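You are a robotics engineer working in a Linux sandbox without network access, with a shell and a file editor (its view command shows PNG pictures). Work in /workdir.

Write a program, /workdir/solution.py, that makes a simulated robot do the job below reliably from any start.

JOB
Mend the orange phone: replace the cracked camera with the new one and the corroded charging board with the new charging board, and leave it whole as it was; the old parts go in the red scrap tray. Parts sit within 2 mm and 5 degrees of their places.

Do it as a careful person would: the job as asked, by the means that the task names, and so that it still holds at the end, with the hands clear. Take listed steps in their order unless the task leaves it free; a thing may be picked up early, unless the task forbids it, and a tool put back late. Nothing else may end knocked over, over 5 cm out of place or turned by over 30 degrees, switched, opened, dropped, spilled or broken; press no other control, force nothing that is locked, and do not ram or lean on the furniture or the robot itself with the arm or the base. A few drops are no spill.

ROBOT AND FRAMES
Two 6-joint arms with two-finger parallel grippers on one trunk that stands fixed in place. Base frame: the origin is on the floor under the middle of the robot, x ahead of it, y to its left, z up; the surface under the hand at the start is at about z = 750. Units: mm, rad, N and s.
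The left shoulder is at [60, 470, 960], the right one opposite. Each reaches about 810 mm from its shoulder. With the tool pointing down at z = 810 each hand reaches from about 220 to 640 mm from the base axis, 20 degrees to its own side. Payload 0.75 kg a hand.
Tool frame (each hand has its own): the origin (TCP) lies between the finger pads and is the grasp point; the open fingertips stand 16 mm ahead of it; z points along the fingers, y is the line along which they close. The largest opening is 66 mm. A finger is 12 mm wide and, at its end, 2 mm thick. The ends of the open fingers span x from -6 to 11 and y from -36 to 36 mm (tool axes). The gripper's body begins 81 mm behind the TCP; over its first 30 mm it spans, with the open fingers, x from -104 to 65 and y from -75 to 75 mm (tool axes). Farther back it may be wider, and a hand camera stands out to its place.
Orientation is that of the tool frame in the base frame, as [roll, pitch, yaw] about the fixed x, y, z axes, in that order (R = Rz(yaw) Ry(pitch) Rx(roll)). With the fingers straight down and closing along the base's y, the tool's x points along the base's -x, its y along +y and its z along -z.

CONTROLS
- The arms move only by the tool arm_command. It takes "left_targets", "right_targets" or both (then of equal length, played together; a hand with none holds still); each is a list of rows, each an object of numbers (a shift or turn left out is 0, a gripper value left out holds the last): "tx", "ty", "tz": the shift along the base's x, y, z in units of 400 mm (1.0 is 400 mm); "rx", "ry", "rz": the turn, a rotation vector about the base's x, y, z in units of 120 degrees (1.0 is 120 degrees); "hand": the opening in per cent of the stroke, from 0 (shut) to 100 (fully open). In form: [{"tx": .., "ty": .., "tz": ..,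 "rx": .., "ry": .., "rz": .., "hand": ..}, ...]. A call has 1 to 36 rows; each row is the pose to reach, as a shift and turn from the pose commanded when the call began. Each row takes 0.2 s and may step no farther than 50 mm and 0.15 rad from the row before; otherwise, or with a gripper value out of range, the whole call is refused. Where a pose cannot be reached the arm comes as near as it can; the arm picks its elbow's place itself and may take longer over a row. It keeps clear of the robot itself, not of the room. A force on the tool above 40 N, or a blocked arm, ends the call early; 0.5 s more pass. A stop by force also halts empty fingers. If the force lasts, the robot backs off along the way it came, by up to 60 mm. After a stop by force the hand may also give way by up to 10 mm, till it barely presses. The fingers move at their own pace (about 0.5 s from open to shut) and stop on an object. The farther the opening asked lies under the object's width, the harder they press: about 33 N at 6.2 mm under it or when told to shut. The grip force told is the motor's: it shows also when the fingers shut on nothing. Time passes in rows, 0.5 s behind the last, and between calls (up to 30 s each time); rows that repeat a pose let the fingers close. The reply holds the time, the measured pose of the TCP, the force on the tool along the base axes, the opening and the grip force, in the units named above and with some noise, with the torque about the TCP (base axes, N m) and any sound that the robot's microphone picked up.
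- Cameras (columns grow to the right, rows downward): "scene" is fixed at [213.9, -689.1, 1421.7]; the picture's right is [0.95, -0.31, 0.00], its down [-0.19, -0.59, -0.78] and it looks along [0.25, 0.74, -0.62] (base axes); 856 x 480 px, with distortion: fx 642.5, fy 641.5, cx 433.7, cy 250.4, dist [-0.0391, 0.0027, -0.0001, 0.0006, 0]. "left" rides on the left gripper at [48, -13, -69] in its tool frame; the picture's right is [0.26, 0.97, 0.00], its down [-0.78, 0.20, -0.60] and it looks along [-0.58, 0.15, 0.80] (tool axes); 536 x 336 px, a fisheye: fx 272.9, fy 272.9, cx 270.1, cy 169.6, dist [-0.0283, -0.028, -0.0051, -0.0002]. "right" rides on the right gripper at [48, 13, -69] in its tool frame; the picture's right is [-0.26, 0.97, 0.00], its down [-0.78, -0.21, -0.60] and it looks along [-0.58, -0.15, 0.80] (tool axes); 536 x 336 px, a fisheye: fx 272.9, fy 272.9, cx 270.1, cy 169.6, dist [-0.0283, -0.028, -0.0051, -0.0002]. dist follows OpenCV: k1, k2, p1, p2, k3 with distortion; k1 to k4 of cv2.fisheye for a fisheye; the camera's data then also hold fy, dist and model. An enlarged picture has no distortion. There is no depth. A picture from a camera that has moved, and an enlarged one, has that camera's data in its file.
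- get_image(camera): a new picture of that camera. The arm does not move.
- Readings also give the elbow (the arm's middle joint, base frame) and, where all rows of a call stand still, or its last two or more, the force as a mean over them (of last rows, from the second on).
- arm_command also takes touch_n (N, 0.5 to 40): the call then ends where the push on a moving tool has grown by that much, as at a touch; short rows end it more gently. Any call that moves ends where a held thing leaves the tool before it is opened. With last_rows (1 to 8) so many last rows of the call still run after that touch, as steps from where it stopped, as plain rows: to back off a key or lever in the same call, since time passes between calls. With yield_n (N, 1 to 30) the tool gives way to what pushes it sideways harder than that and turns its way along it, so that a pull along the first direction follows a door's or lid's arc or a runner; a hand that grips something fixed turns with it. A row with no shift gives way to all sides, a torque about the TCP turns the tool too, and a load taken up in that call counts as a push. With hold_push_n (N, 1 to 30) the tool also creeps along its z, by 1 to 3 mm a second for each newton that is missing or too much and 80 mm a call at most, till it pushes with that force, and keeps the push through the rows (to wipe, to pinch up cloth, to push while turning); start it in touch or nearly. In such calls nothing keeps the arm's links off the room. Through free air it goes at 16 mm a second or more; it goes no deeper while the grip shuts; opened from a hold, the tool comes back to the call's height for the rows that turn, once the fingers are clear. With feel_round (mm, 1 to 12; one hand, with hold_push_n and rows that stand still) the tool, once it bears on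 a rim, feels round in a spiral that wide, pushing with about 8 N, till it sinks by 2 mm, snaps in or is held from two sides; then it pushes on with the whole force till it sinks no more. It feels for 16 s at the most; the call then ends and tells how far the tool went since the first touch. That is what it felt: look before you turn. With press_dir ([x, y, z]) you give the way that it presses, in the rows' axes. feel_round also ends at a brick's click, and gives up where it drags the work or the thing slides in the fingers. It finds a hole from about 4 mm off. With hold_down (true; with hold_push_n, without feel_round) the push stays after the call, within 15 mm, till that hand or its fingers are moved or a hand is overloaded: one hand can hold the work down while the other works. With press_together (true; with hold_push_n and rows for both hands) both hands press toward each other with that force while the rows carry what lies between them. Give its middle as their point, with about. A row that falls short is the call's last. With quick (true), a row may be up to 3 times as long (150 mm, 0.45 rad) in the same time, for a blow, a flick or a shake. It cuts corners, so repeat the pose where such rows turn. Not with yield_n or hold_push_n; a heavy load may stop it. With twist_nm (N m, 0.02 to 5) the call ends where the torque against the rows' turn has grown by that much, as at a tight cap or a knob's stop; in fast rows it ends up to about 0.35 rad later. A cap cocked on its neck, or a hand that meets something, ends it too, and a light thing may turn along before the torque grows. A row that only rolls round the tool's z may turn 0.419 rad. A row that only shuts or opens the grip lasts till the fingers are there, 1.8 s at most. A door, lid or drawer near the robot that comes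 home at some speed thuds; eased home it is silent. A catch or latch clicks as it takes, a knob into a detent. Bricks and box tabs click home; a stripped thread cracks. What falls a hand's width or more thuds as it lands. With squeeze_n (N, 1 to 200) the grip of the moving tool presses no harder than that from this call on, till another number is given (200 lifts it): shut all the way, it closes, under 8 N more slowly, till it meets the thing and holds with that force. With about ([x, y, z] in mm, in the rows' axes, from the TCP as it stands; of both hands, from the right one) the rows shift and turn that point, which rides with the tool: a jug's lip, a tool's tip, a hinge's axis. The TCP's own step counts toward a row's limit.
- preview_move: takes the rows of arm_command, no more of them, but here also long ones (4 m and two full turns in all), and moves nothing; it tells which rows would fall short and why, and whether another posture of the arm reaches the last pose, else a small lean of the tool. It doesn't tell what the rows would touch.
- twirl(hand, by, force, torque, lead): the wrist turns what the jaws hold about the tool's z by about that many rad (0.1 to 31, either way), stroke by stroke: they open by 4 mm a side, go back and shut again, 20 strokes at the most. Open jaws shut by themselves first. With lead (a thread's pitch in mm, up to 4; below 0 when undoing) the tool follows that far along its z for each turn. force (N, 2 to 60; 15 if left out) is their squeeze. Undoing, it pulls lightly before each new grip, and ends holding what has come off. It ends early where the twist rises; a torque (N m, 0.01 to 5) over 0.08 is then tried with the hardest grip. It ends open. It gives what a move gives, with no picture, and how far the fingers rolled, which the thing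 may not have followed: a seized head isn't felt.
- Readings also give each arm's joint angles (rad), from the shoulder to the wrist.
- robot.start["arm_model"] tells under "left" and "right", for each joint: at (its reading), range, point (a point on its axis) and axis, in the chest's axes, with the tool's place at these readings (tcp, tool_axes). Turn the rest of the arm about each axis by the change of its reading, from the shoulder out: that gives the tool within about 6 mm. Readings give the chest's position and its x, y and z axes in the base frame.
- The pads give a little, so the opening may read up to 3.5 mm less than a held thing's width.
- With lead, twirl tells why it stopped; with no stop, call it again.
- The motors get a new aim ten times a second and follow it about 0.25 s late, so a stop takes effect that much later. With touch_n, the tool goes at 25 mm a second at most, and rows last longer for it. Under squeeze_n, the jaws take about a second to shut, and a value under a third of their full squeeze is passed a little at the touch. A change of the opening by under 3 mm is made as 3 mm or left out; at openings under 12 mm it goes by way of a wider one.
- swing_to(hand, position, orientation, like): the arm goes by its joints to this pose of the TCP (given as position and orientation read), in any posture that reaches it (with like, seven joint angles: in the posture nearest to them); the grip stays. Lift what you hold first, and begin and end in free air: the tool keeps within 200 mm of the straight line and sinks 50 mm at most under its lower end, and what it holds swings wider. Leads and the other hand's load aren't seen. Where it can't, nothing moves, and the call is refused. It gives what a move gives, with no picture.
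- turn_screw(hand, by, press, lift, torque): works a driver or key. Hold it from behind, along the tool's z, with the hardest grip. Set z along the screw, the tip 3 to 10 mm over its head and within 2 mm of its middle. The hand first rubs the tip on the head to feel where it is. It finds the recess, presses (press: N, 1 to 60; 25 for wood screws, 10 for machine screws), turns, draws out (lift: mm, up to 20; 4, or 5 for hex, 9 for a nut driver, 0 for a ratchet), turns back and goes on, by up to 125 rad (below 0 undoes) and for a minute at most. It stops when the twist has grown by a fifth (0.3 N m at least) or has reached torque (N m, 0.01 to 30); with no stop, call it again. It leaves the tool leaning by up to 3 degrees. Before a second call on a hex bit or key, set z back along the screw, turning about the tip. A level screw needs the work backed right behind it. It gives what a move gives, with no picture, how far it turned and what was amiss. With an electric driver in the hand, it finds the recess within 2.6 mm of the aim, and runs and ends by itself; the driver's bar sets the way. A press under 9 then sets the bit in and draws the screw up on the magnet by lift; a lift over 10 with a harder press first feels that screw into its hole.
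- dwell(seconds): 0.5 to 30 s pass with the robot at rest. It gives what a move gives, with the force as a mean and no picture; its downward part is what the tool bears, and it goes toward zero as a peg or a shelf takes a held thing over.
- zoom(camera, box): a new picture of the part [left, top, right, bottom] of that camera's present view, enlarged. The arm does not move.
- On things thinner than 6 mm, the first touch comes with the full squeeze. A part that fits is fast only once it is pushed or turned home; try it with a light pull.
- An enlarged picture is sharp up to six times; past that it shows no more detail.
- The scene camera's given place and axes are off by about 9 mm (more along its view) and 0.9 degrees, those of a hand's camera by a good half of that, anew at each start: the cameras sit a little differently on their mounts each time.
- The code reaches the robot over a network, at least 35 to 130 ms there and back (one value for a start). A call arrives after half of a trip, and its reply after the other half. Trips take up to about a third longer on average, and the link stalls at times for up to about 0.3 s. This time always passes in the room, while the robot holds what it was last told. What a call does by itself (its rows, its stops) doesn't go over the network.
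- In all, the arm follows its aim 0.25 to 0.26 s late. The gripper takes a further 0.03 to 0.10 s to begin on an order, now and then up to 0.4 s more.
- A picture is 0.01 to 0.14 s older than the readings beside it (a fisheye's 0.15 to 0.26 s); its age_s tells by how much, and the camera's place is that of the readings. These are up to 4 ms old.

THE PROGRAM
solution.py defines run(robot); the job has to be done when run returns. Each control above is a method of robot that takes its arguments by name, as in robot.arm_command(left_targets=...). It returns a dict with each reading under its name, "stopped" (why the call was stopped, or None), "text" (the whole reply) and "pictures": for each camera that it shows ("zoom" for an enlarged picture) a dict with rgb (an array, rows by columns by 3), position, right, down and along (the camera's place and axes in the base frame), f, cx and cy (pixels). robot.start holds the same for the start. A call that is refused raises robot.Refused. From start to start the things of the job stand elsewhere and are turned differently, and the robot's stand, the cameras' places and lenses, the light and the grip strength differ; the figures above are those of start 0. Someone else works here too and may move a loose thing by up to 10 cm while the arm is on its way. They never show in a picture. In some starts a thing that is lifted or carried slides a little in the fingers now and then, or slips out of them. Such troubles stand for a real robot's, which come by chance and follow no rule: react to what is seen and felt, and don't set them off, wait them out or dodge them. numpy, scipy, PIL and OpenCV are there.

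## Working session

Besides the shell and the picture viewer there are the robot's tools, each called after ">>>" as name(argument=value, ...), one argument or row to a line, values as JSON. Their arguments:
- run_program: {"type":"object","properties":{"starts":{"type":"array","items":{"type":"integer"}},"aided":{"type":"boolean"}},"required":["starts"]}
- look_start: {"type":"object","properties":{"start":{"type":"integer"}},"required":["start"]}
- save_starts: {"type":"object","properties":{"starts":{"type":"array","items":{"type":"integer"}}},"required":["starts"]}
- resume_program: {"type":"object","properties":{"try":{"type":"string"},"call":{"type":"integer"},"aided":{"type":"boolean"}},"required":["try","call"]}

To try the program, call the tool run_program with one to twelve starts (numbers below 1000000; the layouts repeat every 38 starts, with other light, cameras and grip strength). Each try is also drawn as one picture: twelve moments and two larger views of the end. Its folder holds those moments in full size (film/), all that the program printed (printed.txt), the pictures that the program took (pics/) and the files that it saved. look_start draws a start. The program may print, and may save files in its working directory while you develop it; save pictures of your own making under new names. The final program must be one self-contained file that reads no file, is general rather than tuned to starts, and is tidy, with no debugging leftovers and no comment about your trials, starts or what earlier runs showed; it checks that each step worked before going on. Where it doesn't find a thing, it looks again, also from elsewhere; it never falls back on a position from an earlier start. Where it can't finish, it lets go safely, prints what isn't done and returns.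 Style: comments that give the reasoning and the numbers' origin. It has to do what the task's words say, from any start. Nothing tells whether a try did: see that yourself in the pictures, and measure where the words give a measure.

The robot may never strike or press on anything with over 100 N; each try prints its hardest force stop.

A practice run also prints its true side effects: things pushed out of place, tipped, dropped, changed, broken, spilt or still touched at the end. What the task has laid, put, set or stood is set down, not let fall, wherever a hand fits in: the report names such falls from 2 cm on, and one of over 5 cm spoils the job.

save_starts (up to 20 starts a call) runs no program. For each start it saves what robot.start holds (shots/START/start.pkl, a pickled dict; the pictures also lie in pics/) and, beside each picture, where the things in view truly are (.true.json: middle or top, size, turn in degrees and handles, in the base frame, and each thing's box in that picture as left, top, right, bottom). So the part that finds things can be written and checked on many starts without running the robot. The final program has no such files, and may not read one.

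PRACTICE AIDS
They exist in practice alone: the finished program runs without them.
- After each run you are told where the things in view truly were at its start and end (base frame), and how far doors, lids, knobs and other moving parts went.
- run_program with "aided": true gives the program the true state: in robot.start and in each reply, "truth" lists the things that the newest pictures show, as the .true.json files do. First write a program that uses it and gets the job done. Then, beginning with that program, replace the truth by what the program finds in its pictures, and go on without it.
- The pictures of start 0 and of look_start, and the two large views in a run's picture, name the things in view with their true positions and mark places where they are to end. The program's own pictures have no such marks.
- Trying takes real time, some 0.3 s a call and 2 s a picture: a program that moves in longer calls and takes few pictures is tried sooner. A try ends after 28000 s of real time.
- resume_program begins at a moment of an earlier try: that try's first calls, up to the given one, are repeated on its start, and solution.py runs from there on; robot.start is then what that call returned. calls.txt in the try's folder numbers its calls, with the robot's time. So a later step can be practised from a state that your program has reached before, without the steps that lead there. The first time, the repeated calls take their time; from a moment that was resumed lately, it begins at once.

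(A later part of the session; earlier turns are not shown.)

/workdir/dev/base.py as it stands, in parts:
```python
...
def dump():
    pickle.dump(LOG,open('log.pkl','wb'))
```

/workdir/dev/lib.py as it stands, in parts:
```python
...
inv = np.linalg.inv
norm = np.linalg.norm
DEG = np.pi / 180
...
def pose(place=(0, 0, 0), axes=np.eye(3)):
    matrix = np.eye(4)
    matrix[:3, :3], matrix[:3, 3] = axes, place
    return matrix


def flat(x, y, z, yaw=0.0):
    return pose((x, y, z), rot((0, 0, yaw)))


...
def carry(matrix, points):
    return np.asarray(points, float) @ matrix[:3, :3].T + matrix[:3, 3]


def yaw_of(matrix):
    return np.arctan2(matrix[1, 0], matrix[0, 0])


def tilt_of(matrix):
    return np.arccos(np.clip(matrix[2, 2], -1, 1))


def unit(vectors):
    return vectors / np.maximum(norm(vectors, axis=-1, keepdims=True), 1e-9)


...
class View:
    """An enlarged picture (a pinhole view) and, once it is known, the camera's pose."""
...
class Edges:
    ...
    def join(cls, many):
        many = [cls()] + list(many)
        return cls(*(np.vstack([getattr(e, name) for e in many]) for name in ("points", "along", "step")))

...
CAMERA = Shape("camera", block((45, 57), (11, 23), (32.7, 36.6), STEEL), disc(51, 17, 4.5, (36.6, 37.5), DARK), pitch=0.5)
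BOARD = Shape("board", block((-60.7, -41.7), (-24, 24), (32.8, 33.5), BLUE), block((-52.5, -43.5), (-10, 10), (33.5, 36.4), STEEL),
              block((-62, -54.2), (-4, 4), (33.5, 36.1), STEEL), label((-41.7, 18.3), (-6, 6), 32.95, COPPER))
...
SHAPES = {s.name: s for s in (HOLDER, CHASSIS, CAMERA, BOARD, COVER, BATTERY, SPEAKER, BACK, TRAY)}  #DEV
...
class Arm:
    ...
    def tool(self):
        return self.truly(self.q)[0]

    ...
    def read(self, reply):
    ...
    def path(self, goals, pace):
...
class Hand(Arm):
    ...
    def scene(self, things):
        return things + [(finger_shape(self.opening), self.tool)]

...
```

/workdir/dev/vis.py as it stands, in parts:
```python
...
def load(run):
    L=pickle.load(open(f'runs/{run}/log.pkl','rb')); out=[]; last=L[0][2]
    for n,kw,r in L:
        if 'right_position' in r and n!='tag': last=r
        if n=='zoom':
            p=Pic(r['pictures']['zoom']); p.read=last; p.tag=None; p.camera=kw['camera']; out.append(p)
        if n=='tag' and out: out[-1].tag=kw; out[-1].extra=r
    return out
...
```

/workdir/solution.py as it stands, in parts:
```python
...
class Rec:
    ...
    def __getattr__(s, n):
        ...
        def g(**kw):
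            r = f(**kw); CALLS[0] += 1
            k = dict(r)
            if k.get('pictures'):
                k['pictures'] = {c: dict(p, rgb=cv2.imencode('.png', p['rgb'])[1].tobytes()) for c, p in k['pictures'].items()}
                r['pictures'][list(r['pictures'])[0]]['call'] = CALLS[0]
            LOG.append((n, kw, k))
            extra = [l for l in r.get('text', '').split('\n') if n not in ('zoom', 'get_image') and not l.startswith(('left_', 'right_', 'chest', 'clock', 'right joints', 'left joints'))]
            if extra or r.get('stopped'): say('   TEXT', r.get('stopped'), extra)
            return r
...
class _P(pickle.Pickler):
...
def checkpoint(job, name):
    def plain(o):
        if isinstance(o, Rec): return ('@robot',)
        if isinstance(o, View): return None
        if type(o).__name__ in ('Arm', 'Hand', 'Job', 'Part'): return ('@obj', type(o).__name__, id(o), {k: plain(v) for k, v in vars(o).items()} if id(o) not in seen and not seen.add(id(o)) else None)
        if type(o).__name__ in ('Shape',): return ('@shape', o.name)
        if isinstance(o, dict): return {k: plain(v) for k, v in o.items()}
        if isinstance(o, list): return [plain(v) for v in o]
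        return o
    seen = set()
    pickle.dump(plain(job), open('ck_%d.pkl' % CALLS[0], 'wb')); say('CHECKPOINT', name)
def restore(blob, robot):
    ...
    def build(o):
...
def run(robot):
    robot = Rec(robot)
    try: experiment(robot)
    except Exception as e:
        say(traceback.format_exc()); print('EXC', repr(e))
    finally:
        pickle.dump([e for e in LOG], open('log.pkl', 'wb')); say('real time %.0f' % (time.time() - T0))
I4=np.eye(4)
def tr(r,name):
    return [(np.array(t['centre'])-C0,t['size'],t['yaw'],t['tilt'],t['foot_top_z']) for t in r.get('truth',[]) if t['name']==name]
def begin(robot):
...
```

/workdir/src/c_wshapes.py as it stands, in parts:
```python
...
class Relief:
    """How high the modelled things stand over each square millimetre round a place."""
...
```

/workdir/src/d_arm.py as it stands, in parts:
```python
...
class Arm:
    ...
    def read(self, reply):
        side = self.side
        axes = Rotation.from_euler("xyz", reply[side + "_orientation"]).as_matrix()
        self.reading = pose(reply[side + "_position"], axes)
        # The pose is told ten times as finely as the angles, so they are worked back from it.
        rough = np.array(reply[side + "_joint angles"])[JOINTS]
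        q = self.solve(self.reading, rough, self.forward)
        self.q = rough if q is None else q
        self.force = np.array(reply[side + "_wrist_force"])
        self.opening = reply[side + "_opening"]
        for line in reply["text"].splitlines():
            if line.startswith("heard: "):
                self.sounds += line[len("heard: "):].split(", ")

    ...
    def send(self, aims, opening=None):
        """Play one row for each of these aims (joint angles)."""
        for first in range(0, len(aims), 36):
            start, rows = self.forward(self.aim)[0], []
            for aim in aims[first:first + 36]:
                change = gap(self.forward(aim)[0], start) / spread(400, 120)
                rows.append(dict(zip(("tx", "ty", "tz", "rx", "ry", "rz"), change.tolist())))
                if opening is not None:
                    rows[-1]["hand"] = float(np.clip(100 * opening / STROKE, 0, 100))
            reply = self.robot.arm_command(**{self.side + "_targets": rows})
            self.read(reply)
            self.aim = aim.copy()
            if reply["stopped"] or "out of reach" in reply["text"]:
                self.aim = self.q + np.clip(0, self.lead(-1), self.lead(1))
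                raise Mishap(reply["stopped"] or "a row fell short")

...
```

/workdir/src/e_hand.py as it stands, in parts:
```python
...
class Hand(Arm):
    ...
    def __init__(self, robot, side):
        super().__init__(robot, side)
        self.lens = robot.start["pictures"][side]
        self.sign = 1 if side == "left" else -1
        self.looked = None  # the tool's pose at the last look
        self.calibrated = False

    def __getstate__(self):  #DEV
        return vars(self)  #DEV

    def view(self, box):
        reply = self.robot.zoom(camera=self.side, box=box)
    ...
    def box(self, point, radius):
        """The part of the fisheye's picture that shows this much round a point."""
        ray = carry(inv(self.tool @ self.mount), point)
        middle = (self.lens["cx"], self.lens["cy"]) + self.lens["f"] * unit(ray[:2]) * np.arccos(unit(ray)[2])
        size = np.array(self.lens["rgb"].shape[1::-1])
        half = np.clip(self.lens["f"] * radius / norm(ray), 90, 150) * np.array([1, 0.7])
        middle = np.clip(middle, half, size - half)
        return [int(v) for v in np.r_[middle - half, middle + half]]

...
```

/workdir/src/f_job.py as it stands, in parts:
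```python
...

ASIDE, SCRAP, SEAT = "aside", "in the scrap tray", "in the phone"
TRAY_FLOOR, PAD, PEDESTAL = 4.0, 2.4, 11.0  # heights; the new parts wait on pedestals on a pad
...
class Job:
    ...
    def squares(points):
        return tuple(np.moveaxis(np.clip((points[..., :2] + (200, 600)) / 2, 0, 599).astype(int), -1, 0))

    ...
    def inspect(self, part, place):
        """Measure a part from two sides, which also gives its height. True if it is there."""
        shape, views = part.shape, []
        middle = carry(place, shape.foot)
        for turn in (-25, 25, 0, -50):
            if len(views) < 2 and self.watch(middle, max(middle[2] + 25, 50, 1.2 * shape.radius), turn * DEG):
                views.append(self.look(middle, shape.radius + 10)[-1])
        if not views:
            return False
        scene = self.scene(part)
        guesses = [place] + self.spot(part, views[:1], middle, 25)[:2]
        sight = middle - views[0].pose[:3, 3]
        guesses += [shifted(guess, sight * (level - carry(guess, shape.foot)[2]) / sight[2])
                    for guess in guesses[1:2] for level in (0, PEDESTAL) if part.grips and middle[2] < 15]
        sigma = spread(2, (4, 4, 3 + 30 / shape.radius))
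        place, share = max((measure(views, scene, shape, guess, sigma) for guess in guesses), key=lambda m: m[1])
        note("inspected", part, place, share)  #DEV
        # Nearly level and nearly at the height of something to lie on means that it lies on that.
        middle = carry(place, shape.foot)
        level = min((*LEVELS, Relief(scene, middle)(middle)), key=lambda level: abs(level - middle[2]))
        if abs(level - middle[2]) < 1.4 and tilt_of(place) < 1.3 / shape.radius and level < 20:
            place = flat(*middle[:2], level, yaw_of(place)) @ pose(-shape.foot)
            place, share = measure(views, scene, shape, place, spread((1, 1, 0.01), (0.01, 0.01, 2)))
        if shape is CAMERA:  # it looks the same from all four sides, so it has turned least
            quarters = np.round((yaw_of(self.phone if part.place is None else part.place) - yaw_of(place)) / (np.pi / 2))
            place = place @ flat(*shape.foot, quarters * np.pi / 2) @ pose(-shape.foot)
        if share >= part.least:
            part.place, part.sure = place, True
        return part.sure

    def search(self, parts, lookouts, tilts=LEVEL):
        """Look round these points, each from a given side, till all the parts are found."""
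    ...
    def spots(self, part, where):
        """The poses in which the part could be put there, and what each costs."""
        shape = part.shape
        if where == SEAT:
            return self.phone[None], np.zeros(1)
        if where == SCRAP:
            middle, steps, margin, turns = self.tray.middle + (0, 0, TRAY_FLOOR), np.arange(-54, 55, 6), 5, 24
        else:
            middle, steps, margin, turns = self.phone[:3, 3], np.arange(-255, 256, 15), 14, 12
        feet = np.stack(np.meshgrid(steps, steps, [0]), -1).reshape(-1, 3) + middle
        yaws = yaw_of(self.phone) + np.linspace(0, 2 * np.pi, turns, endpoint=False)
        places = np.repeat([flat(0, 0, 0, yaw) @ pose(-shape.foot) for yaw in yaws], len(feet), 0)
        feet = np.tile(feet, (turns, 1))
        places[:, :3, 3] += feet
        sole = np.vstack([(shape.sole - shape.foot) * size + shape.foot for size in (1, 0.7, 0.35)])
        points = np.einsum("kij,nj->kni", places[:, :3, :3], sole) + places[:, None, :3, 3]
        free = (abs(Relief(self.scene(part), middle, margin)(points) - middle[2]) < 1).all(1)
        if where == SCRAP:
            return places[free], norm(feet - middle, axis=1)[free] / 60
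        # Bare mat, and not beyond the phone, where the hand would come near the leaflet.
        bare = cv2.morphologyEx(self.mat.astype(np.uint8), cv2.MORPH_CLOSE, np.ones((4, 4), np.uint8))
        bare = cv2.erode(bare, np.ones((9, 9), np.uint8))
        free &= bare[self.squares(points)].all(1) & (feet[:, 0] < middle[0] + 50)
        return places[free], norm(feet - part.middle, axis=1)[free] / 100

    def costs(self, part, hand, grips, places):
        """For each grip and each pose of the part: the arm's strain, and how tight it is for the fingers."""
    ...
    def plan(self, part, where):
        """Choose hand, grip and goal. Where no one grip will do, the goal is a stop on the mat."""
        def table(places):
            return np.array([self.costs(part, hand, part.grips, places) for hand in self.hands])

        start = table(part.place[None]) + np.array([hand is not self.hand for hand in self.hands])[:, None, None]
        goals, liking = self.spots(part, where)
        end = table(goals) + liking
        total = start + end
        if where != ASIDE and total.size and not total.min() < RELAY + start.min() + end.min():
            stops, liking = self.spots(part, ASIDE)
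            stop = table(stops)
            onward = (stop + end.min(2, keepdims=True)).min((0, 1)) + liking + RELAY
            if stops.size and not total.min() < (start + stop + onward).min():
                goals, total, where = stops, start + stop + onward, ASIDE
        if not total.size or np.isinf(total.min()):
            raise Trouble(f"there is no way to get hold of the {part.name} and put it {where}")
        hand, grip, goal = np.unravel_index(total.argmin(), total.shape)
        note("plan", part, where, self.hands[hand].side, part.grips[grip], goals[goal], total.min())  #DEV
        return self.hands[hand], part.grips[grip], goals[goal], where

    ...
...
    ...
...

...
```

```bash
        self.load = None
        self.hand.move(*(shifted(self.hand.tool, (0, 0, z)) for z in (2, 4, 6, 9, 14, 22)))

    def lay(self, goal, where):
        hand, part = self.hand, self.load
        self.travel(self.over(goal, 24))
        views = self.see_load()
        if where == SCRAP:
            before = self.tray.place
            self.see(self.tray, views)
            goal = self.tray.place @ inv(before) @ goal
        hand.move(self.over(goal, 5), pace=6)
        hand.settle(self.over(goal, 5), spread(1.2, 1), 3)
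        hand.move(self.over(goal, -0.7), pace=2, free=False)
        height = self.height(goal)
        note("laid", height)  #DEV
        self.let_go()
        if abs(height) > 2:
            part.sure = False
            raise Mishap(f"the {part.name} has come to rest on something")
        part.place = goal
        self.see(part)

    def seat(self):
        """Set the load in its place and push it home, aiming a little differently after each failure."""
        hand, part = self.hand, self.load
        self.travel(self.over(self.phone, 11))
        for attempt, nudge in enumerate(((0, 0), (0, 0), (0.9, 0), (-0.9, 0), (0, 0.9), (0, -0.9))):
            goal, snaps = shifted(self.phone, (*nudge, 0)), hand.sounds.count("snap")
            self.see_load()
            hand.move(self.over(goal, 7), pace=2)
            hand.settle(self.over(goal, 7), NEAR)
            self.see_load()
            # It meets its clips 0.8 mm over its seat, and the last way down is the shoulder's arc.
            poised = shifted(self.over(goal, 0.8), 2 * hand.slant())
            hand.move(poised, pace=1.5, free=False)
            hand.settle(poised, FINE, 10, slanted=True)
            hand.sink(self.height(goal) + 1)
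            note("sunk", part, hand.tool @ self.hold, attempt)  #DEV
            if hand.sounds.count("snap") == snaps:
                hand.bear((5, 9) if part is self.back else (5, 9, 14, 20))  # any harder, and it slides in the fingers
            if hand.sounds.count("snap") > snaps:
                self.let_go()
                return self.confirm(part)
            self.see_load()
            if (part is self.back or attempt) and self.at_home(part, shifted(hand.tool @ self.hold, (0, 0, -0.8)), 1.3):
                self.let_go()
                if self.press(part):
                    return self.confirm(part)
                part.sure = False
                break
            hand.move(self.over(self.phone, 11), pace=2, free=False)
        raise Mishap(f"the {part.name} does not click in")

    def press(self, part):
        """Press with the shut fingertips on a part that lies in its place. True if it clicks."""
        hand, snaps = self.hand, self.hand.sounds.count("snap")
        grips = [grip for grip in part.grips if not grip.cost]
        grip = grips[np.argmin([hand.strain(self.phone @ grip.tool) for grip in grips])]
        top = shifted(self.phone @ grip.tool, (0, 0, part.shape.top - grip.frame[2, 3]))
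        self.travel(shifted(top, (0, 0, 15)), 0)
        self.look()
        hand.move(shifted(top, (0, 0, 4)), pace=3)
        hand.settle(shifted(top, (0, 0, 4)), spread(1, 1), 3)
        hand.move(shifted(top, (0, 0, -1.5)), pace=1.5, free=False)
        if hand.sounds.count("snap") == snaps:
            hand.bear((12, 20, 26, 32) if part is self.back else (9, 15, 22))
        hand.move(shifted(top, (0, 0, 20)), pace=4, free=False)
        hand.fingers(STROKE)
        return hand.sounds.count("snap") > snaps

    def confirm(self, part):
        """Check that a part which has clicked sits in its place."""
        part.place = self.phone
        self.see(part, mm=1)
        if not self.at_home(part, part.place, 1.5):
            part.sure = False
            raise Mishap(f"the {part.name} sits awry")
        part.place = self.phone

    def recover(self):
        """After a mishap: get into free air, and put down whatever is still in the hand."""
        hand = self.hand
        if self.load:
            hand.fingers(0)
            if abs(hand.opening + 1.1 - self.grip.width) > 2:
                self.scene()
                self.load.sure, self.load = False, None
        if not self.load:
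            hand.fingers(min(STROKE, hand.opening + 7))
        hand.move(shifted(hand.tool, (0, 0, 8 if self.load else 25)), pace=3, free=False)
        hand.swing(hand.reading)  # a stop leaves the arm's aim unknown
        if self.load:
            self.see_load()
            self.grip = copy.copy(self.grip)
            self.grip.tool = inv(self.hold)
            places, liking = self.spots(self.load, ASIDE)
            costs = self.costs(self.load, hand, [self.grip], places)[0] + liking
            if not costs.size or np.isinf(costs.min()):
                raise Trouble(f"there is no room to put down the {self.load.name}")
            self.lay(places[costs.argmin()], ASIDE)

    def arrived(self, part, where):
        if where == SEAT:
            return part.place is self.phone
        if where == ASIDE:
            return part.middle[2] < 1
        sole = carry(inv(self.tray.place) @ part.place, part.shape.sole)
        return bool((abs(sole) < (47, 59, TRAY.top)).all())

    def bring(self, part, where):
        """Get a part to where it belongs, taking up the work anew after each mishap."""
        shaken = False
        for _ in range(16):
            try:
                if shaken:
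                    self.recover()
                    shaken = False
                for thing in [self.tray] * (where == SCRAP) + [part]:
                    if not thing.sure:
                        self.find(thing)
                if self.arrived(part, where):
                    return
                hand, grip, goal, stage = self.plan(part, where)
                self.use(hand)
                self.pick(part, grip)
                self.seat() if stage == SEAT else self.lay(goal, stage)
            except Mishap as mishap:
                print(f"Trying again: {mishap}")
                note("MISHAP", mishap)  #DEV
                shaken = True
        raise Trouble(f"the {part.name} could not be put {where}")

    def steps(self):
        """The leaflet's order: open the phone, change the camera, change the board, close it."""
        lids = [self.back, self.battery, self.speaker, self.cover]
        return ([(part, ASIDE) for part in lids]
                + [(self.old_camera, SCRAP), (self.new_camera, SEAT), (self.old_board, SCRAP), (self.new_board, SEAT)]
                + [(part, SEAT) for part in lids[::-1]])

    def withdraw(self):
        if self.load:
            self.recover()
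        if self.hand:
            self.hand.move(shifted(self.hand.tool, (0, 0, max(0, 80 - self.hand.tool[2, 3]))))
            self.hand.park()


def run(robot):
    job = Job(robot)
    steps = job.steps()
    try:
        job.survey()
        while steps:
            note("checkpoint", job, len(steps))  #DEV
            job.bring(*steps[0])
            steps.pop(0)
        print("The phone is mended.")
    except (Trouble, Mishap) as trouble:
        print(f"Stopped: {trouble}. Not done: " + "; ".join(f"{part.name} {where}" for part, where in steps))
        note("STOPPED", trouble)  #DEV
    job.withdraw()
E
sed -i 's/^import cv2$/import copy\n\nimport cv2/' src/a_head.py
cp dev/common.py dev/common_old.py; cp dev/harness.py dev/harness_old.py
```

```text
(no output)
```

```bash
cd /workdir; python3 - <<'E'
def sub(f,a,b):
    s=open(f).read(); assert s.count(a)>=1,(f,a); open(f,'w').write(s.replace(a,b,1))
f='src/e_hand.py'
sub(f,'''        self.lens = robot.start["pictures"][side]
''','''        picture = robot.start["pictures"][side]
        self.centre, self.f, self.size = (picture["cx"], picture["cy"]), picture["f"], np.array(picture["rgb"].shape[1::-1])
''')
sub(f,'''    def __getstate__(self):  #DEV
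        return vars(self)  #DEV

''','')
sub(f,'''        middle = (self.lens["cx"], self.lens["cy"]) + self.lens["f"] * unit(ray[:2]) * np.arccos(unit(ray)[2])
        size = np.array(self.lens["rgb"].shape[1::-1])
        half = np.clip(self.lens["f"] * radius / norm(ray), 90, 150) * np.array([1, 0.7])
        middle = np.clip(middle, half, size - half)
''','''        half = np.clip(self.f * radius / norm(ray), 90, 150) * np.array([1, 0.7])
        middle = np.clip(self.centre + self.f * unit(ray[:2]) * np.arccos(unit(ray)[2]), half, self.size - half)
''')
E
cat > dev/harness.py <<'E'


# ---- development harness
import pickle, time, sys, traceback, io, base64, zlib
np.set_printoptions(precision=2, suppress=True, linewidth=200)
LOG = []; OUT = open('out.txt', 'w'); CALLS = [0]; T0 = time.time(); JOB = []; TRUTH = {}; STATE = None
class Rec:
    def __init__(s, robot):
        s._r = robot; s.start = robot.start; s.Refused = robot.Refused
        for t in robot.start.get('truth') or []: TRUTH[t['name']] = t
    def __getattr__(s, n):
        if n.startswith('__'): raise AttributeError(n)
        f = getattr(s._r, n)
        def g(**kw):
            r = f(**kw); CALLS[0] += 1
            k = dict(r)
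            if k.get('pictures'):
                k['pictures'] = {c: dict(p, rgb=cv2.imencode('.jpg', p['rgb'], [cv2.IMWRITE_JPEG_QUALITY, 97, cv2.IMWRITE_JPEG_SAMPLING_FACTOR, cv2.IMWRITE_JPEG_SAMPLING_FACTOR_444])[1].tobytes()) for c, p in k['pictures'].items()}
                r['pictures'][list(r['pictures'])[0]]['call'] = CALLS[0]
                for t in r.get('truth') or []:
                    if t['name'] in TRUTH and norm(np.subtract(t['centre'], TRUTH[t['name']]['centre'])) > 6 and not (JOB and JOB[0].load and JOB[0].load.name == t['name']):
                        say('   TRUTH moved', t['name'], TRUTH[t['name']]['centre'], '->', t['centre'], t['yaw'], t['tilt'])
                    TRUTH[t['name']] = t
            LOG.append((n, kw, k))
            extra = [l for l in r.get('text', '').split('\n') if l.startswith('heard') or n not in ('zoom', 'get_image') and not l.startswith(('left_', 'right_', 'chest', 'clock', 'right joints', 'left joints'))]
            if extra or r.get('stopped'): say('   TEXT', extra or r.get('stopped'))
            return r
        return g
def say(*a): print('[%d]' % CALLS[0], *a, file=OUT, flush=True)
_View = View.__init__
def _vinit(s, picture): _View(s, picture); s.call = picture.get('call', 0)
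View.__init__ = _vinit
def rel(part, place):
    ph = JOB[0].phone if JOB and JOB[0].phone is not None else np.eye(4); p = inv(ph) @ place; f = carry(p, part.shape.foot)
    s = '%s %s yaw %.1f tilt %.1f' % (part.name, f, yaw_of(p) / DEG, tilt_of(p) / DEG)
    if norm(f - part.shape.foot) < 16: s += ' off %s' % (f - part.shape.foot)
    t, c = TRUTH.get(part.name), TRUTH.get('phone chassis')
    if t and c: s += ' |true %s %.0f %.0f' % (np.r_[np.subtract(t['centre'], c['centre'])[:2], t['foot_top_z'][0] - 750].round(0), t['yaw'] + 90, t['tilt'])
    return s
def note(kind, *a):
    if kind in ('fit', 'follow'): pass
    elif kind == 'settle': say('      settle', a[0], a[1][:3], a[1][3:] / DEG)
    elif kind == 'view': LOG.append(('view', a[0].call, a[0].pose.copy(), *a[1:]))
    elif kind == 'checkpoint': JOB[:] = [a[0]]; checkpoint(*a)
    elif kind in ('spot', 'inspected', 'see', 'load', 'sunk'):
        LOG.append(('part', CALLS[0], kind, a[0].name, a[1].copy(), a[2], [(s.name, p.copy()) for s, p in JOB[0].scene(a[0])] if JOB else []))
        say(kind, rel(a[0], a[1]), *(['%.2f' % x if np.isscalar(x) else np.r_[x[:3], x[3:] / DEG] for x in a[2:]]))
    elif kind == 'plan': say('PLAN', a[1], a[2], 'grip', a[3].frame[:2, 3], round(yaw_of(a[3].frame) / DEG), 'lean %.0f' % (np.arccos(-a[3].tool[2, 2]) / DEG), rel(a[0], a[4]).split('|')[0], '%.1f' % a[5])
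    elif kind == 'down': say('   down', a[0][:3], a[0][3:] / DEG)
    elif kind == 'phone': say(kind, a[0][:3, 3], yaw_of(a[0]) / DEG, a[1])
    else: say(kind, *a)
class _P(pickle.Pickler):
    def persistent_id(s, o):
        if isinstance(o, Rec): return 'robot'
        if isinstance(o, Shape): return 'shape ' + o.name
        if isinstance(o, type) and o.__name__ in ('Hand', 'Job', 'Part', 'Grip'): return 'class ' + o.__name__
def checkpoint(job, name):
    b = io.BytesIO(); _P(b).dump((job, name, TRUTH)); open('ck_%d.pkl' % CALLS[0], 'wb').write(b.getvalue())
    say('==== STEP', name, job.steps()[-name][0].name, job.steps()[-name][1], 'real %.0f' % (time.time() - T0))
def restore(blob, robot):
    class U(pickle.Unpickler):
        def persistent_load(s, p): return robot if p == 'robot' else SHAPES[p[6:]] if p.startswith('shape') else globals()[p[6:]]
    job, left, truth = U(io.BytesIO(zlib.decompress(base64.b64decode(blob)))).load(); TRUTH.update(truth); JOB[:] = [job]
    return job, left
_init = Job.__init__
def _jinit(s, robot): _init(s, robot); JOB[:] = [s]
Job.__init__ = _jinit
def experiment(robot):
    if STATE is None: return main(robot)
    job, left = restore(STATE, robot); steps = job.steps()[-left:]
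    Job.__new__ = lambda cls, robot: job; Job.__init__ = lambda s, r: None; Job.survey = lambda s: None
    full = Job.steps; first = [True]
    Job.steps = lambda s: steps if first and first.pop() else full(s)
    main(robot)
def run(robot):
    robot = Rec(robot)
    try: experiment(robot)
    except Exception as e:
        say(traceback.format_exc()); print('EXC', repr(e))
    finally:
        pickle.dump(LOG, open('log.pkl', 'wb')); say('real time %.0f' % (time.time() - T0))
E
cat > dev/build.py <<'E'
"""build.py final | build.py dev [checkpoint.pkl] | build.py EXPERIMENT.py [checkpoint.pkl]"""
import sys,glob,re,base64,zlib
src=''.join(open(f).read() for f in sorted(glob.glob('/workdir/src/*.py')))
if sys.argv[1]=='final':
    out='\n'.join(l for l in src.split('\n') if not l.endswith('#DEV')); out=re.sub(r'\n{4,}','\n\n\n',out)
else:
    out=src.replace('def run(robot):','def main(robot):')+open('/workdir/dev/harness.py').read()+(open(sys.argv[1]).read() if sys.argv[1]!='dev' else '')
    if len(sys.argv)>2:
        out+='\nSTATE=%r\nCALLS[0]=%s\n'%(base64.b64encode(zlib.compress(open(sys.argv[2],'rb').read())),re.search(r'ck_(\d+)',sys.argv[2]).group(1))
open('/workdir/solution.py','w').write(out); open('/workdir/dev/lib.py','w').write(src)
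compile(out,'solution.py','exec')
E
python3 dev/build.py dev; cat > /tmp/t3.py <<'E'
import sys,time; sys.path.insert(0,'/workdir/dev')
from off import *
class Rb: pass
def mk(P,tray=(70,145,90)):
    r=Rb(); r.start=pickle.load(open('/workdir/shots/0/start.pkl','rb')); j=Job(r); j.hand=j.hands[0]
    j.phone=flat(*P,0)
    for p in [j.back,*j.inside]: p.place=j.phone; p.sure=True
    j.new_camera.place=flat(P[0]-49,P[1]+144.7,11)@pose(-CAMERA.foot); j.new_board.place=flat(P[0]-110.2,P[1]+144.7,11)@pose(-BOARD.foot)
    j.tray.place=flat(P[0]+tray[0],P[1]+tray[1],0,tray[2]*DEG)
    X,Y=np.meshgrid(np.arange(-190,160),np.arange(-200,200)); ok=~((X>-159)&(X<-30)&(Y>110)&(Y<180))&~((abs(X)<85)&(abs(Y)<51))
    j.mat[j.squares(np.c_[X[ok]+P[0],Y[ok]+P[1]])]=True
    return j
if __name__=='__main__':
  for P,tray in (((450,-94),(70,145,90)),((500,-94),(90,137,60)),((500,-144),(70,145,90)),((450,-194),(70,145,90))):
    j=mk(P,tray); print(P)
    for part,where in j.steps():
        for k in range(4):
            t=time.time(); h,g,goal,stage=j.plan(part,where); j.hand=h; part.place=j.phone if stage==SEAT else goal
            print('  %-24s %-18s %-5s yaw %4.0f lean %2.0f'%(part.name,stage,h.side,yaw_of(g.frame)/DEG,np.arccos(-g.tool[2,2])/DEG),(part.middle-(*P,0)).round(),'%.0f'%(yaw_of(goal)/DEG),'%.1fs'%(time.time()-t))
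            if stage==where: break
E
python3 /tmp/t3.py
```

```text
(450, -94)
  phone back               aside              right yaw    0 lean  0 [   0. -105.    0.] 0 1.2s
  battery                  aside              right yaw    0 lean  0 [-135.  -60.    0.] 30 0.8s
  speaker housing          aside              right yaw    0 lean  0 [-135.   30.    0.] 30 0.8s
  mainboard cover          aside              right yaw    0 lean  6 [-105. -135.    0.] 30 0.7s
  cracked camera           in the scrap tray  right yaw    0 lean 24 [ 40. 127.   4.] 45 0.7s
  new camera               in the phone       right yaw   90 lean 12 [51. 17. 33.] 0 0.0sTraceback (most recent call last):
  File "/tmp/t3.py", line 18, in <module>
    t=time.time(); h,g,goal,stage=j.plan(part,where); j.hand=h; part.place=j.phone if stage==SEAT else goal
                                  ~~~~~~^^^^^^^^^^^^
  File "/workdir/dev/lib.py", line 1321, in plan
    raise Trouble(f"there is no way to get hold of the {part.name} and put it {where}")
lib.Trouble: there is no way to get hold of the corroded charging board and put it in the scrap tray
```

```bash
cd /workdir; cat > /tmp/t4.py <<'E'
import sys; sys.path.insert(0,'/tmp')
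from t3 import *
j=mk((450,-94)); j.old_camera.place=flat(490,33,4,.8)@pose(-CAMERA.foot)
for p in (j.back,j.battery,j.speaker,j.cover): p.place=None
p=j.old_board; g,l=j.spots(p,SCRAP); print(len(g), BOARD.foot, len(BOARD.sole), BOARD.sole.min(0),BOARD.sole.max(0))
for h in j.hands: print(j.costs(p,h,p.grips,p.place[None]).T, j.costs(p,h,p.grips,g).min(1))
print(np.unique([round(yaw_of(x)/DEG) for x in g],return_counts=True))
E
python3 /tmp/t4.py
```

```text
59 [-21.85   0.    32.8 ] 70 [-60.7 -24.   32.8] [18.3  24.   32.85]
[[0.11 0.31 0.87 1.8  3.09  inf  inf  inf  inf  inf]] [inf inf inf inf inf inf inf inf inf inf]
[[inf inf inf inf inf inf inf inf inf inf]] [ inf 1.46 0.75 1.67 2.95  inf  inf 2.16 1.73 2.95]
(array([-90, -45, -30,  45,  90, 135, 150, 165, 180]), array([ 6,  2,  1,  1,  4,  4, 12, 18, 11]))
```

```bash
cd /workdir; python3 - <<'E'
def sub(f,a,b):
    s=open(f).read(); assert s.count(a)>=1,(f,a); open(f,'w').write(s.replace(a,b,1))
f='src/f_job.py'
sub(f,'''steps, margin, turns = self.tray.middle + (0, 0, TRAY_FLOOR), np.arange(-54, 55, 6), 5, 24''','''steps, margins, turns = self.tray.middle + (0, 0, TRAY_FLOOR), np.arange(-55, 56, 5), (3, 6), 24''')
sub(f,'''steps, margin, turns = self.phone[:3, 3], np.arange(-255, 256, 15), 14, 12''','''steps, margins, turns = self.phone[:3, 3], np.arange(-255, 256, 15), (7, 15), 12''')
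sub(f,'''        free = (abs(Relief(self.scene(part), middle, margin)(points) - middle[2]) < 1).all(1)
        if where == SCRAP:
            return places[free], norm(feet - middle, axis=1)[free] / 60
''','''        free, roomy = ((abs(Relief(self.scene(part), middle, margin)(points) - middle[2]) < 1).all(1) for margin in margins)
        if where == SCRAP:
            return places[free], (norm(feet - middle, axis=1) / 60 + 1.5 * ~roomy)[free]
''')
sub(f,'''        return places[free], norm(feet - part.middle, axis=1)[free] / 100
''','''        cost = norm(feet - part.middle, axis=1) / 100 + 2 * ~roomy
        if where == ASIDE:  # what both hands reach is kept free for passing parts on
            cost += np.clip(720 - np.max([norm((feet - hand.shoulder)[:, :2], axis=1) for hand in self.hands], 0), 0, None) / 30
        return places[free], cost[free]
''')
sub(f,'''ASIDE, SCRAP, SEAT = "aside", "in the scrap tray", "in the phone"''','''ASIDE, BETWEEN, SCRAP, SEAT = "aside", "down on the way", "in the scrap tray", "in the phone"''')
sub(f,'''            stops, liking = self.spots(part, ASIDE)
''','''            stops, liking = self.spots(part, BETWEEN)
''')
sub(f,'''stops, start + stop + onward, ASIDE''','''stops, start + stop + onward, BETWEEN''')
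sub(f,'''self.spots(self.load, ASIDE)''','''self.spots(self.load, BETWEEN)''')
sub(f,'''self.lay(places[costs.argmin()], ASIDE)''','''self.lay(places[costs.argmin()], BETWEEN)''')
E
python3 dev/build.py dev; python3 /tmp/t3.py
```

```text
(450, -94)
  phone back               aside              right yaw    0 lean  0 [   0. -105.    0.] 0 1.3s
  battery                  aside              right yaw    0 lean  0 [-120. -105.    0.] 0 1.0s
  speaker housing          aside              right yaw    0 lean  0 [ -90. -165.    0.] 90 0.9s
  mainboard cover          aside              right yaw    0 lean  6 [-120.  -30.    0.] 0 0.9s
  cracked camera           in the scrap tray  right yaw    0 lean 24 [ 40. 125.   4.] 45 1.1s
  new camera               in the phone       right yaw   90 lean 12 [51. 17. 33.] 0 0.0s
  corroded charging board  down on the way    right yaw    0 lean  0 [-90.  75.   0.] 0 1.4s
  corroded charging board  in the scrap tray  left  yaw    0 lean  6 [ 65. 140.   4.] -45 0.6s
  new charging board       in the phone       right yaw    0 lean  6 [-22.   0.  33.] 0 0.0s
  mainboard cover          in the phone       right yaw    0 lean  6 [46.  0. 33.] 0 0.1s
  speaker housing          in the phone       right yaw    0 lean  0 [-51.   0.  33.] 0 0.0s
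  battery                  in the phone       right yaw    0 lean  0 [-5.  0. 34.] 0 0.0s
  phone back               in the phone       right yaw    0 lean  0 [ 0.  0. 33.] 0 0.0s
(500, -94)
  phone back               aside              right yaw    0 lean  6 [   0. -105.    0.] 0 1.2s
  battery                  aside              right yaw    0 lean  6 [-135.  -90.    0.] 30 1.0s
  speaker housing          aside              right yaw    0 lean  0 [ -90. -150.    0.] 30 0.8s
  mainboard cover          aside              right yaw    0 lean 12 [-120.    0.    0.] 0 0.8s
  cracked camera           down on the way    right yaw    0 lean 18 [-60.  90.   0.] 0 0.6s
  cracked camera           in the scrap tray  left  yaw    0 lean 18 [ 60. 172.   4.] -30 0.2s
  new camera               down on the way    left  yaw    0 lean  6 [-105.   90.    0.] 0 0.4s
  new camera               in the phone       right yaw    0 lean 18 [51. 17. 33.] 0 0.0s
  corroded charging board  down on the way    right yaw    0 lean  0 [-90.  75.   0.] 0 1.4s
  corroded charging board  in the scrap tray  left  yaw    0 lean 24 [ 90. 127.   4.] -45 0.6s
  new charging board       in the phone       right yaw    0 lean 12 [-22.   0.  33.] 0 0.0s
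  mainboard cover          in the phone       right yaw    0 lean 12 [46.  0. 33.] 0 0.1s
  speaker housing          in the phone       right yaw    0 lean  0 [-51.   0.  33.] 0 0.0s
  battery                  in the phone       right yaw    0 lean  6 [-5.  0. 34.] 0 0.0s
  phone back               in the phone       right yaw    0 lean  6 [ 0.  0. 33.] 0 0.0s
(500, -144)
  phone back               aside              right yaw    0 lean  0 [   0. -105.    0.] 0 1.2s
  battery                  aside              right yaw    0 lean  0 [-135.  -60.    0.] 30 1.0s
  speaker housing          aside              right yaw    0 lean  0 [-105. -135.    0.] 0 0.8s
  mainboard cover          aside              right yaw    0 lean  6 [-120.   30.    0.] 0 0.7s
  cracked camera           in the scrap tray  right yaw    0 lean 24 [ 40. 125.   4.] 45 0.2s
  new camera               in the phone       right yaw    0 lean 12 [51. 17. 33.] 0 0.0s
  corroded charging board  down on the way    right yaw    0 lean  0 [-135.   75.    0.] 0 1.4s
  corroded charging board  in the scrap tray  left  yaw    0 lean 24 [ 65. 140.   4.] -45 0.5s
  new charging board       in the phone       right yaw    0 lean  0 [-22.   0.  33.] 0 0.0s
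  mainboard cover          in the phone       right yaw    0 lean  6 [46.  0. 33.] 0 0.0s
  speaker housing          in the phone       right yaw    0 lean  0 [-51.   0.  33.] 0 0.0s
  battery                  in the phone       right yaw    0 lean  0 [-5.  0. 34.] 0 0.0s
  phone back               in the phone       right yaw    0 lean  0 [ 0.  0. 33.] 0 0.0s
(450, -194)
  phone back               aside              right yaw    0 lean  0 [   0. -105.    0.] 0 1.2s
  battery                  aside              right yaw    0 lean  0 [-135.  -15.    0.] 0 1.0s
  speaker housing          aside              right yaw    0 lean  0 [-120.  -90.    0.] 30 0.8s
  mainboard cover          aside              right yaw    0 lean  0 [-105. -165.    0.] 90 0.8s
  cracked camera           in the scrap tray  right yaw    0 lean  6 [ 40. 125.   4.] 30 0.7s
  new camera               in the phone       right yaw    0 lean  0 [51. 17. 33.] 0 0.0s
  corroded charging board  in the scrap tray  right yaw    0 lean 12 [ 80. 160.   4.] 30 0.6s
  new charging board       in the phone       right yaw    0 lean  0 [-22.   0.  33.] 0 0.0s
  mainboard cover          in the phone       right yaw    0 lean  0 [46.  0. 33.] 0 0.1s
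  speaker housing          in the phone       right yaw    0 lean  0 [-51.   0.  33.] 0 0.1s
  battery                  in the phone       right yaw    0 lean  0 [-5.  0. 34.] 0 0.0s
  phone back               in the phone       right yaw    0 lean  0 [ 0.  0. 33.] 0 0.0s
```

>>> run_program(
  starts=[0,4],
  aided=true,
)

```text
start 0: the program ran to its end; ended at 4 s after 4 calls; force stops 0; side effects: none; picture: runs/014_start0/film.png
truly, at the start (base frame, mm): phone chassis middle [450.0, -94.0, 782.0], turned -90.0 degrees; new camera middle [401.0, 51.0, 764.0], turned -90.0 degrees; new charging board middle [339.0, 51.0, 763.0], turned -90.0 degrees; phone back middle [450.0, -94.0, 786.0], turned -90.0 degrees; red scrap tray top [520.0, 51.0, 754.0], turned -90.0 degrees; scrap tray middle [520.0, 51.0, 760.0], turned -90.0 degrees; cleaning caddy middle [450.0, 247.0, 761.0], turned -90.0 degrees; battery cell middle [325.0, -355.0, 763.0], turned -90.0 degrees; battery cell middle [325.0, -389.0, 763.0], turned -90.0 degrees; battery cell middle [325.0, -423.0, 763.0], turned -90.0 degrees; leaflet middle [707.0, -112.0, 883.0], turned -86.0 degrees; contact plate middle [440.0, -400.0, 762.0], turned -90.0 degrees; battery cell middle [325.0, -457.0, 763.0], turned -90.0 degrees
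truly, at the end (base frame, mm): phone chassis middle [450.0, -94.0, 782.0], turned -90.0 degrees; new camera middle [401.0, 51.0, 764.0], turned -90.0 degrees; new charging board middle [339.0, 51.0, 763.0], turned -90.0 degrees; phone back middle [450.0, -94.0, 786.0], turned -90.0 degrees; cracked camera middle [501.0, -77.0, 786.0], turned -90.0 degrees; red scrap tray top [520.0, 51.0, 754.0], turned -90.0 degrees; battery cell middle [325.0, -355.0, 763.0], turned -90.0 degrees; scrap tray middle [520.0, 51.0, 760.0], turned -90.0 degrees; battery cell middle [325.0, -389.0, 763.0], turned -90.0 degrees; contact plate middle [440.0, -400.0, 762.0], turned -90.0 degrees; battery cell middle [325.0, -423.0, 763.0], turned -90.0 degrees; cleaning caddy middle [450.0, 247.0, 761.0], turned -90.0 degrees; battery cell middle [325.0, -457.0, 763.0], turned -90.0 degrees; leaflet middle [707.0, -112.0, 883.0], turned -86.0 degrees; cell spacer middle [545.0, -400.0, 760.0], turned -90.0 degrees; battery cell middle [325.0, -491.0, 763.0], turned -90.0 degrees
EXC KeyError('centre')

start 4: the program ran to its end; ended at 4 s after 4 calls; force stops 0; side effects: none; picture: runs/014_start4/film.png
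truly, at the start (base frame, mm): phone chassis middle [450.0, -194.0, 782.0], turned -90.0 degrees; new camera middle [401.0, -49.0, 764.0], turned -90.0 degrees; new charging board middle [339.0, -49.0, 763.0], turned -90.0 degrees; phone back middle [450.0, -194.0, 786.0], turned -90.0 degrees; red scrap tray top [520.0, -49.0, 754.0], turned -90.0 degrees; cleaning caddy middle [450.0, 147.0, 761.0], turned -90.0 degrees; scrap tray middle [520.0, -49.0, 760.0], turned -90.0 degrees; battery cell middle [325.0, -455.0, 763.0], turned -90.0 degrees; battery cell middle [325.0, -489.0, 763.0], turned -90.0 degrees; contact plate middle [440.0, -500.0, 762.0], turned -90.0 degrees; battery cell middle [325.0, -523.0, 763.0], turned -90.0 degrees; cell spacer middle [545.0, -500.0, 760.0], turned -90.0 degrees; leaflet middle [712.0, -216.0, 883.0], turned -88.0 degrees; battery cell middle [325.0, -557.0, 763.0], turned -90.0 degrees; battery cell middle [325.0, -591.0, 763.0], turned -90.0 degrees; battery cell middle [325.0, -625.0, 763.0], turned -90.0 degrees
truly, at the end (base frame, mm): phone chassis middle [450.0, -194.0, 782.0], turned -90.0 degrees; new camera middle [401.0, -49.0, 764.0], turned -90.0 degrees; new charging board middle [339.0, -49.0, 763.0], turned -90.0 degrees; phone back middle [450.0, -194.0, 786.0], turned -90.0 degrees; red scrap tray top [520.0, -49.0, 754.0], turned -90.0 degrees; scrap tray middle [520.0, -49.0, 760.0], turned -90.0 degrees; cleaning caddy middle [450.0, 147.0, 761.0], turned -90.0 degrees; polishing cloth middle [437.0, 439.0, 769.0], its own corners [[398.0, 439.0, 751.0], [456.0, 363.0, 751.0], [380.0, 464.0, 776.0], [455.0, 559.0, 751.0]], 23% lying open; battery cell middle [325.0, -455.0, 763.0], turned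 -90.0 degrees; battery cell middle [325.0, -489.0, 763.0], turned -90.0 degrees; leaflet middle [712.0, -216.0, 883.0], turned -88.0 degrees; contact plate middle [440.0, -500.0, 762.0], turned -90.0 degrees; cell spacer middle [545.0, -500.0, 760.0], turned -90.0 degrees
EXC KeyError('centre')
```

```bash
cd /workdir; sed -i "s/if t\['name'\] in TRUTH and norm/if 'centre' in t and t['name'] in TRUTH and t['name'] != 'battery cell' and norm/" dev/harness.py; python3 dev/build.py dev
```

```text
(no output)
```

>>> run_program(
  starts=[4],
  aided=true,
)

```text
start 4: the program ran to its end; ended at 4 s after 4 calls; force stops 0; side effects: none; picture: runs/015_start4/film.png
truly, at the start (base frame, mm): phone chassis middle [450.0, -194.0, 782.0], turned -90.0 degrees; new camera middle [401.0, -49.0, 764.0], turned -90.0 degrees; new charging board middle [339.0, -49.0, 763.0], turned -90.0 degrees; phone back middle [450.0, -194.0, 786.0], turned -90.0 degrees; red scrap tray top [520.0, -49.0, 754.0], turned -90.0 degrees; cleaning caddy middle [450.0, 147.0, 761.0], turned -90.0 degrees; scrap tray middle [520.0, -49.0, 760.0], turned -90.0 degrees; battery cell middle [325.0, -455.0, 763.0], turned -90.0 degrees; battery cell middle [325.0, -489.0, 763.0], turned -90.0 degrees; contact plate middle [440.0, -500.0, 762.0], turned -90.0 degrees; battery cell middle [325.0, -523.0, 763.0], turned -90.0 degrees; cell spacer middle [545.0, -500.0, 760.0], turned -90.0 degrees; leaflet middle [712.0, -216.0, 883.0], turned -88.0 degrees; battery cell middle [325.0, -557.0, 763.0], turned -90.0 degrees; battery cell middle [325.0, -591.0, 763.0], turned -90.0 degrees; battery cell middle [325.0, -625.0, 763.0], turned -90.0 degrees
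truly, at the end (base frame, mm): phone chassis middle [450.0, -194.0, 782.0], turned -90.0 degrees; new camera middle [401.0, -49.0, 764.0], turned -90.0 degrees; new charging board middle [339.0, -49.0, 763.0], turned -90.0 degrees; phone back middle [450.0, -194.0, 786.0], turned -90.0 degrees; red scrap tray top [520.0, -49.0, 754.0], turned -90.0 degrees; scrap tray middle [520.0, -49.0, 760.0], turned -90.0 degrees; cleaning caddy middle [450.0, 147.0, 761.0], turned -90.0 degrees; polishing cloth middle [437.0, 439.0, 769.0], its own corners [[398.0, 439.0, 751.0], [456.0, 363.0, 751.0], [380.0, 464.0, 776.0], [455.0, 559.0, 751.0]], 23% lying open; battery cell middle [325.0, -455.0, 763.0], turned -90.0 degrees; battery cell middle [325.0, -489.0, 763.0], turned -90.0 degrees; leaflet middle [712.0, -216.0, 883.0], turned -88.0 degrees; contact plate middle [440.0, -500.0, 762.0], turned -90.0 degrees; cell spacer middle [545.0, -500.0, 760.0], turned -90.0 degrees
EXC KeyError('right_orientation')
```

```bash
cd /workdir; python3 - <<'E'
def sub(f,a,b):
    s=open(f).read(); assert s.count(a)>=1,(f,a); open(f,'w').write(s.replace(a,b,1))
sub('src/d_arm.py','''        for line in reply["text"].splitlines():''','''        self.listen(reply)

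    def listen(self, reply):
        for line in reply["text"].splitlines():''')
sub('src/e_hand.py','''        self.read(reply)
        view''','''        self.listen(reply)
        view''')
E
python3 dev/build.py dev; python3 - <<'E'
import pickle
L=pickle.load(open('/workdir/runs/015_start4/log.pkl','rb'))
print([ (e[0],[k for k in e[2]],e[2]['text'][:200]) for e in L if e[0]=='zoom'])
E
```

```text
[('zoom', ['stopped', 'text', '0.84 times; it has an f, cx and cy of its own', 'truth', 'pictures'], '0.84 times; it has an f, cx and cy of its own')]
```

>>> run_program(
  starts=[4],
  aided=true,
)

```text
start 4: the program ran to its end; ended at 793 s after 540 calls; force stops 0; side effects: none; picture: runs/016_start4/film.png
truly, at the start (base frame, mm): phone chassis middle [450.0, -194.0, 782.0], turned -90.0 degrees; new camera middle [401.0, -49.0, 764.0], turned -90.0 degrees; new charging board middle [339.0, -49.0, 763.0], turned -90.0 degrees; phone back middle [450.0, -194.0, 786.0], turned -90.0 degrees; red scrap tray top [520.0, -49.0, 754.0], turned -90.0 degrees; cleaning caddy middle [450.0, 147.0, 761.0], turned -90.0 degrees; scrap tray middle [520.0, -49.0, 760.0], turned -90.0 degrees; battery cell middle [325.0, -455.0, 763.0], turned -90.0 degrees; battery cell middle [325.0, -489.0, 763.0], turned -90.0 degrees; contact plate middle [440.0, -500.0, 762.0], turned -90.0 degrees; battery cell middle [325.0, -523.0, 763.0], turned -90.0 degrees; cell spacer middle [545.0, -500.0, 760.0], turned -90.0 degrees; leaflet middle [712.0, -216.0, 883.0], turned -88.0 degrees; battery cell middle [325.0, -557.0, 763.0], turned -90.0 degrees; battery cell middle [325.0, -591.0, 763.0], turned -90.0 degrees; battery cell middle [325.0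, -625.0, 763.0], turned -90.0 degrees
truly, at the end (base frame, mm): phone chassis middle [450.0, -194.0, 782.0], turned -90.0 degrees; new camera middle [501.0, -177.0, 786.0], turned -91.0 degrees; new charging board middle [428.0, -194.0, 785.0], turned -90.0 degrees; mainboard cover middle [496.0, -194.0, 786.0], turned -90.0 degrees; phone back middle [450.0, -194.0, 786.0], turned -90.0 degrees; cracked camera middle [492.0, -70.0, 757.0], turned -60.0 degrees; corroded charging board middle [540.0, -44.0, 756.0], turned -45.0 degrees; red scrap tray top [520.0, -49.0, 754.0], turned -90.0 degrees; battery cell middle [325.0, -455.0, 763.0], turned -90.0 degrees; polishing cloth middle [437.0, 439.0, 769.0], its own corners [[398.0, 439.0, 751.0], [456.0, 363.0, 751.0], [380.0, 464.0, 776.0], [455.0, 559.0, 751.0]], 23% lying open; battery cell middle [325.0, -489.0, 763.0], turned -90.0 degrees; battery cell middle [325.0, -523.0, 763.0], turned -90.0 degrees; cleaning caddy middle [450.0, 147.0, 761.0], turned -90.0 degrees; contact plate middle [440.0, -500.0, 762.0], turned -90.0 degrees; battery cell middle [325.0, -557.0, 763.0], turned -90.0 degrees; battery cell middle [325.0, -591.0, 763.0], turned -90.0 degrees
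The phone is mended.
```

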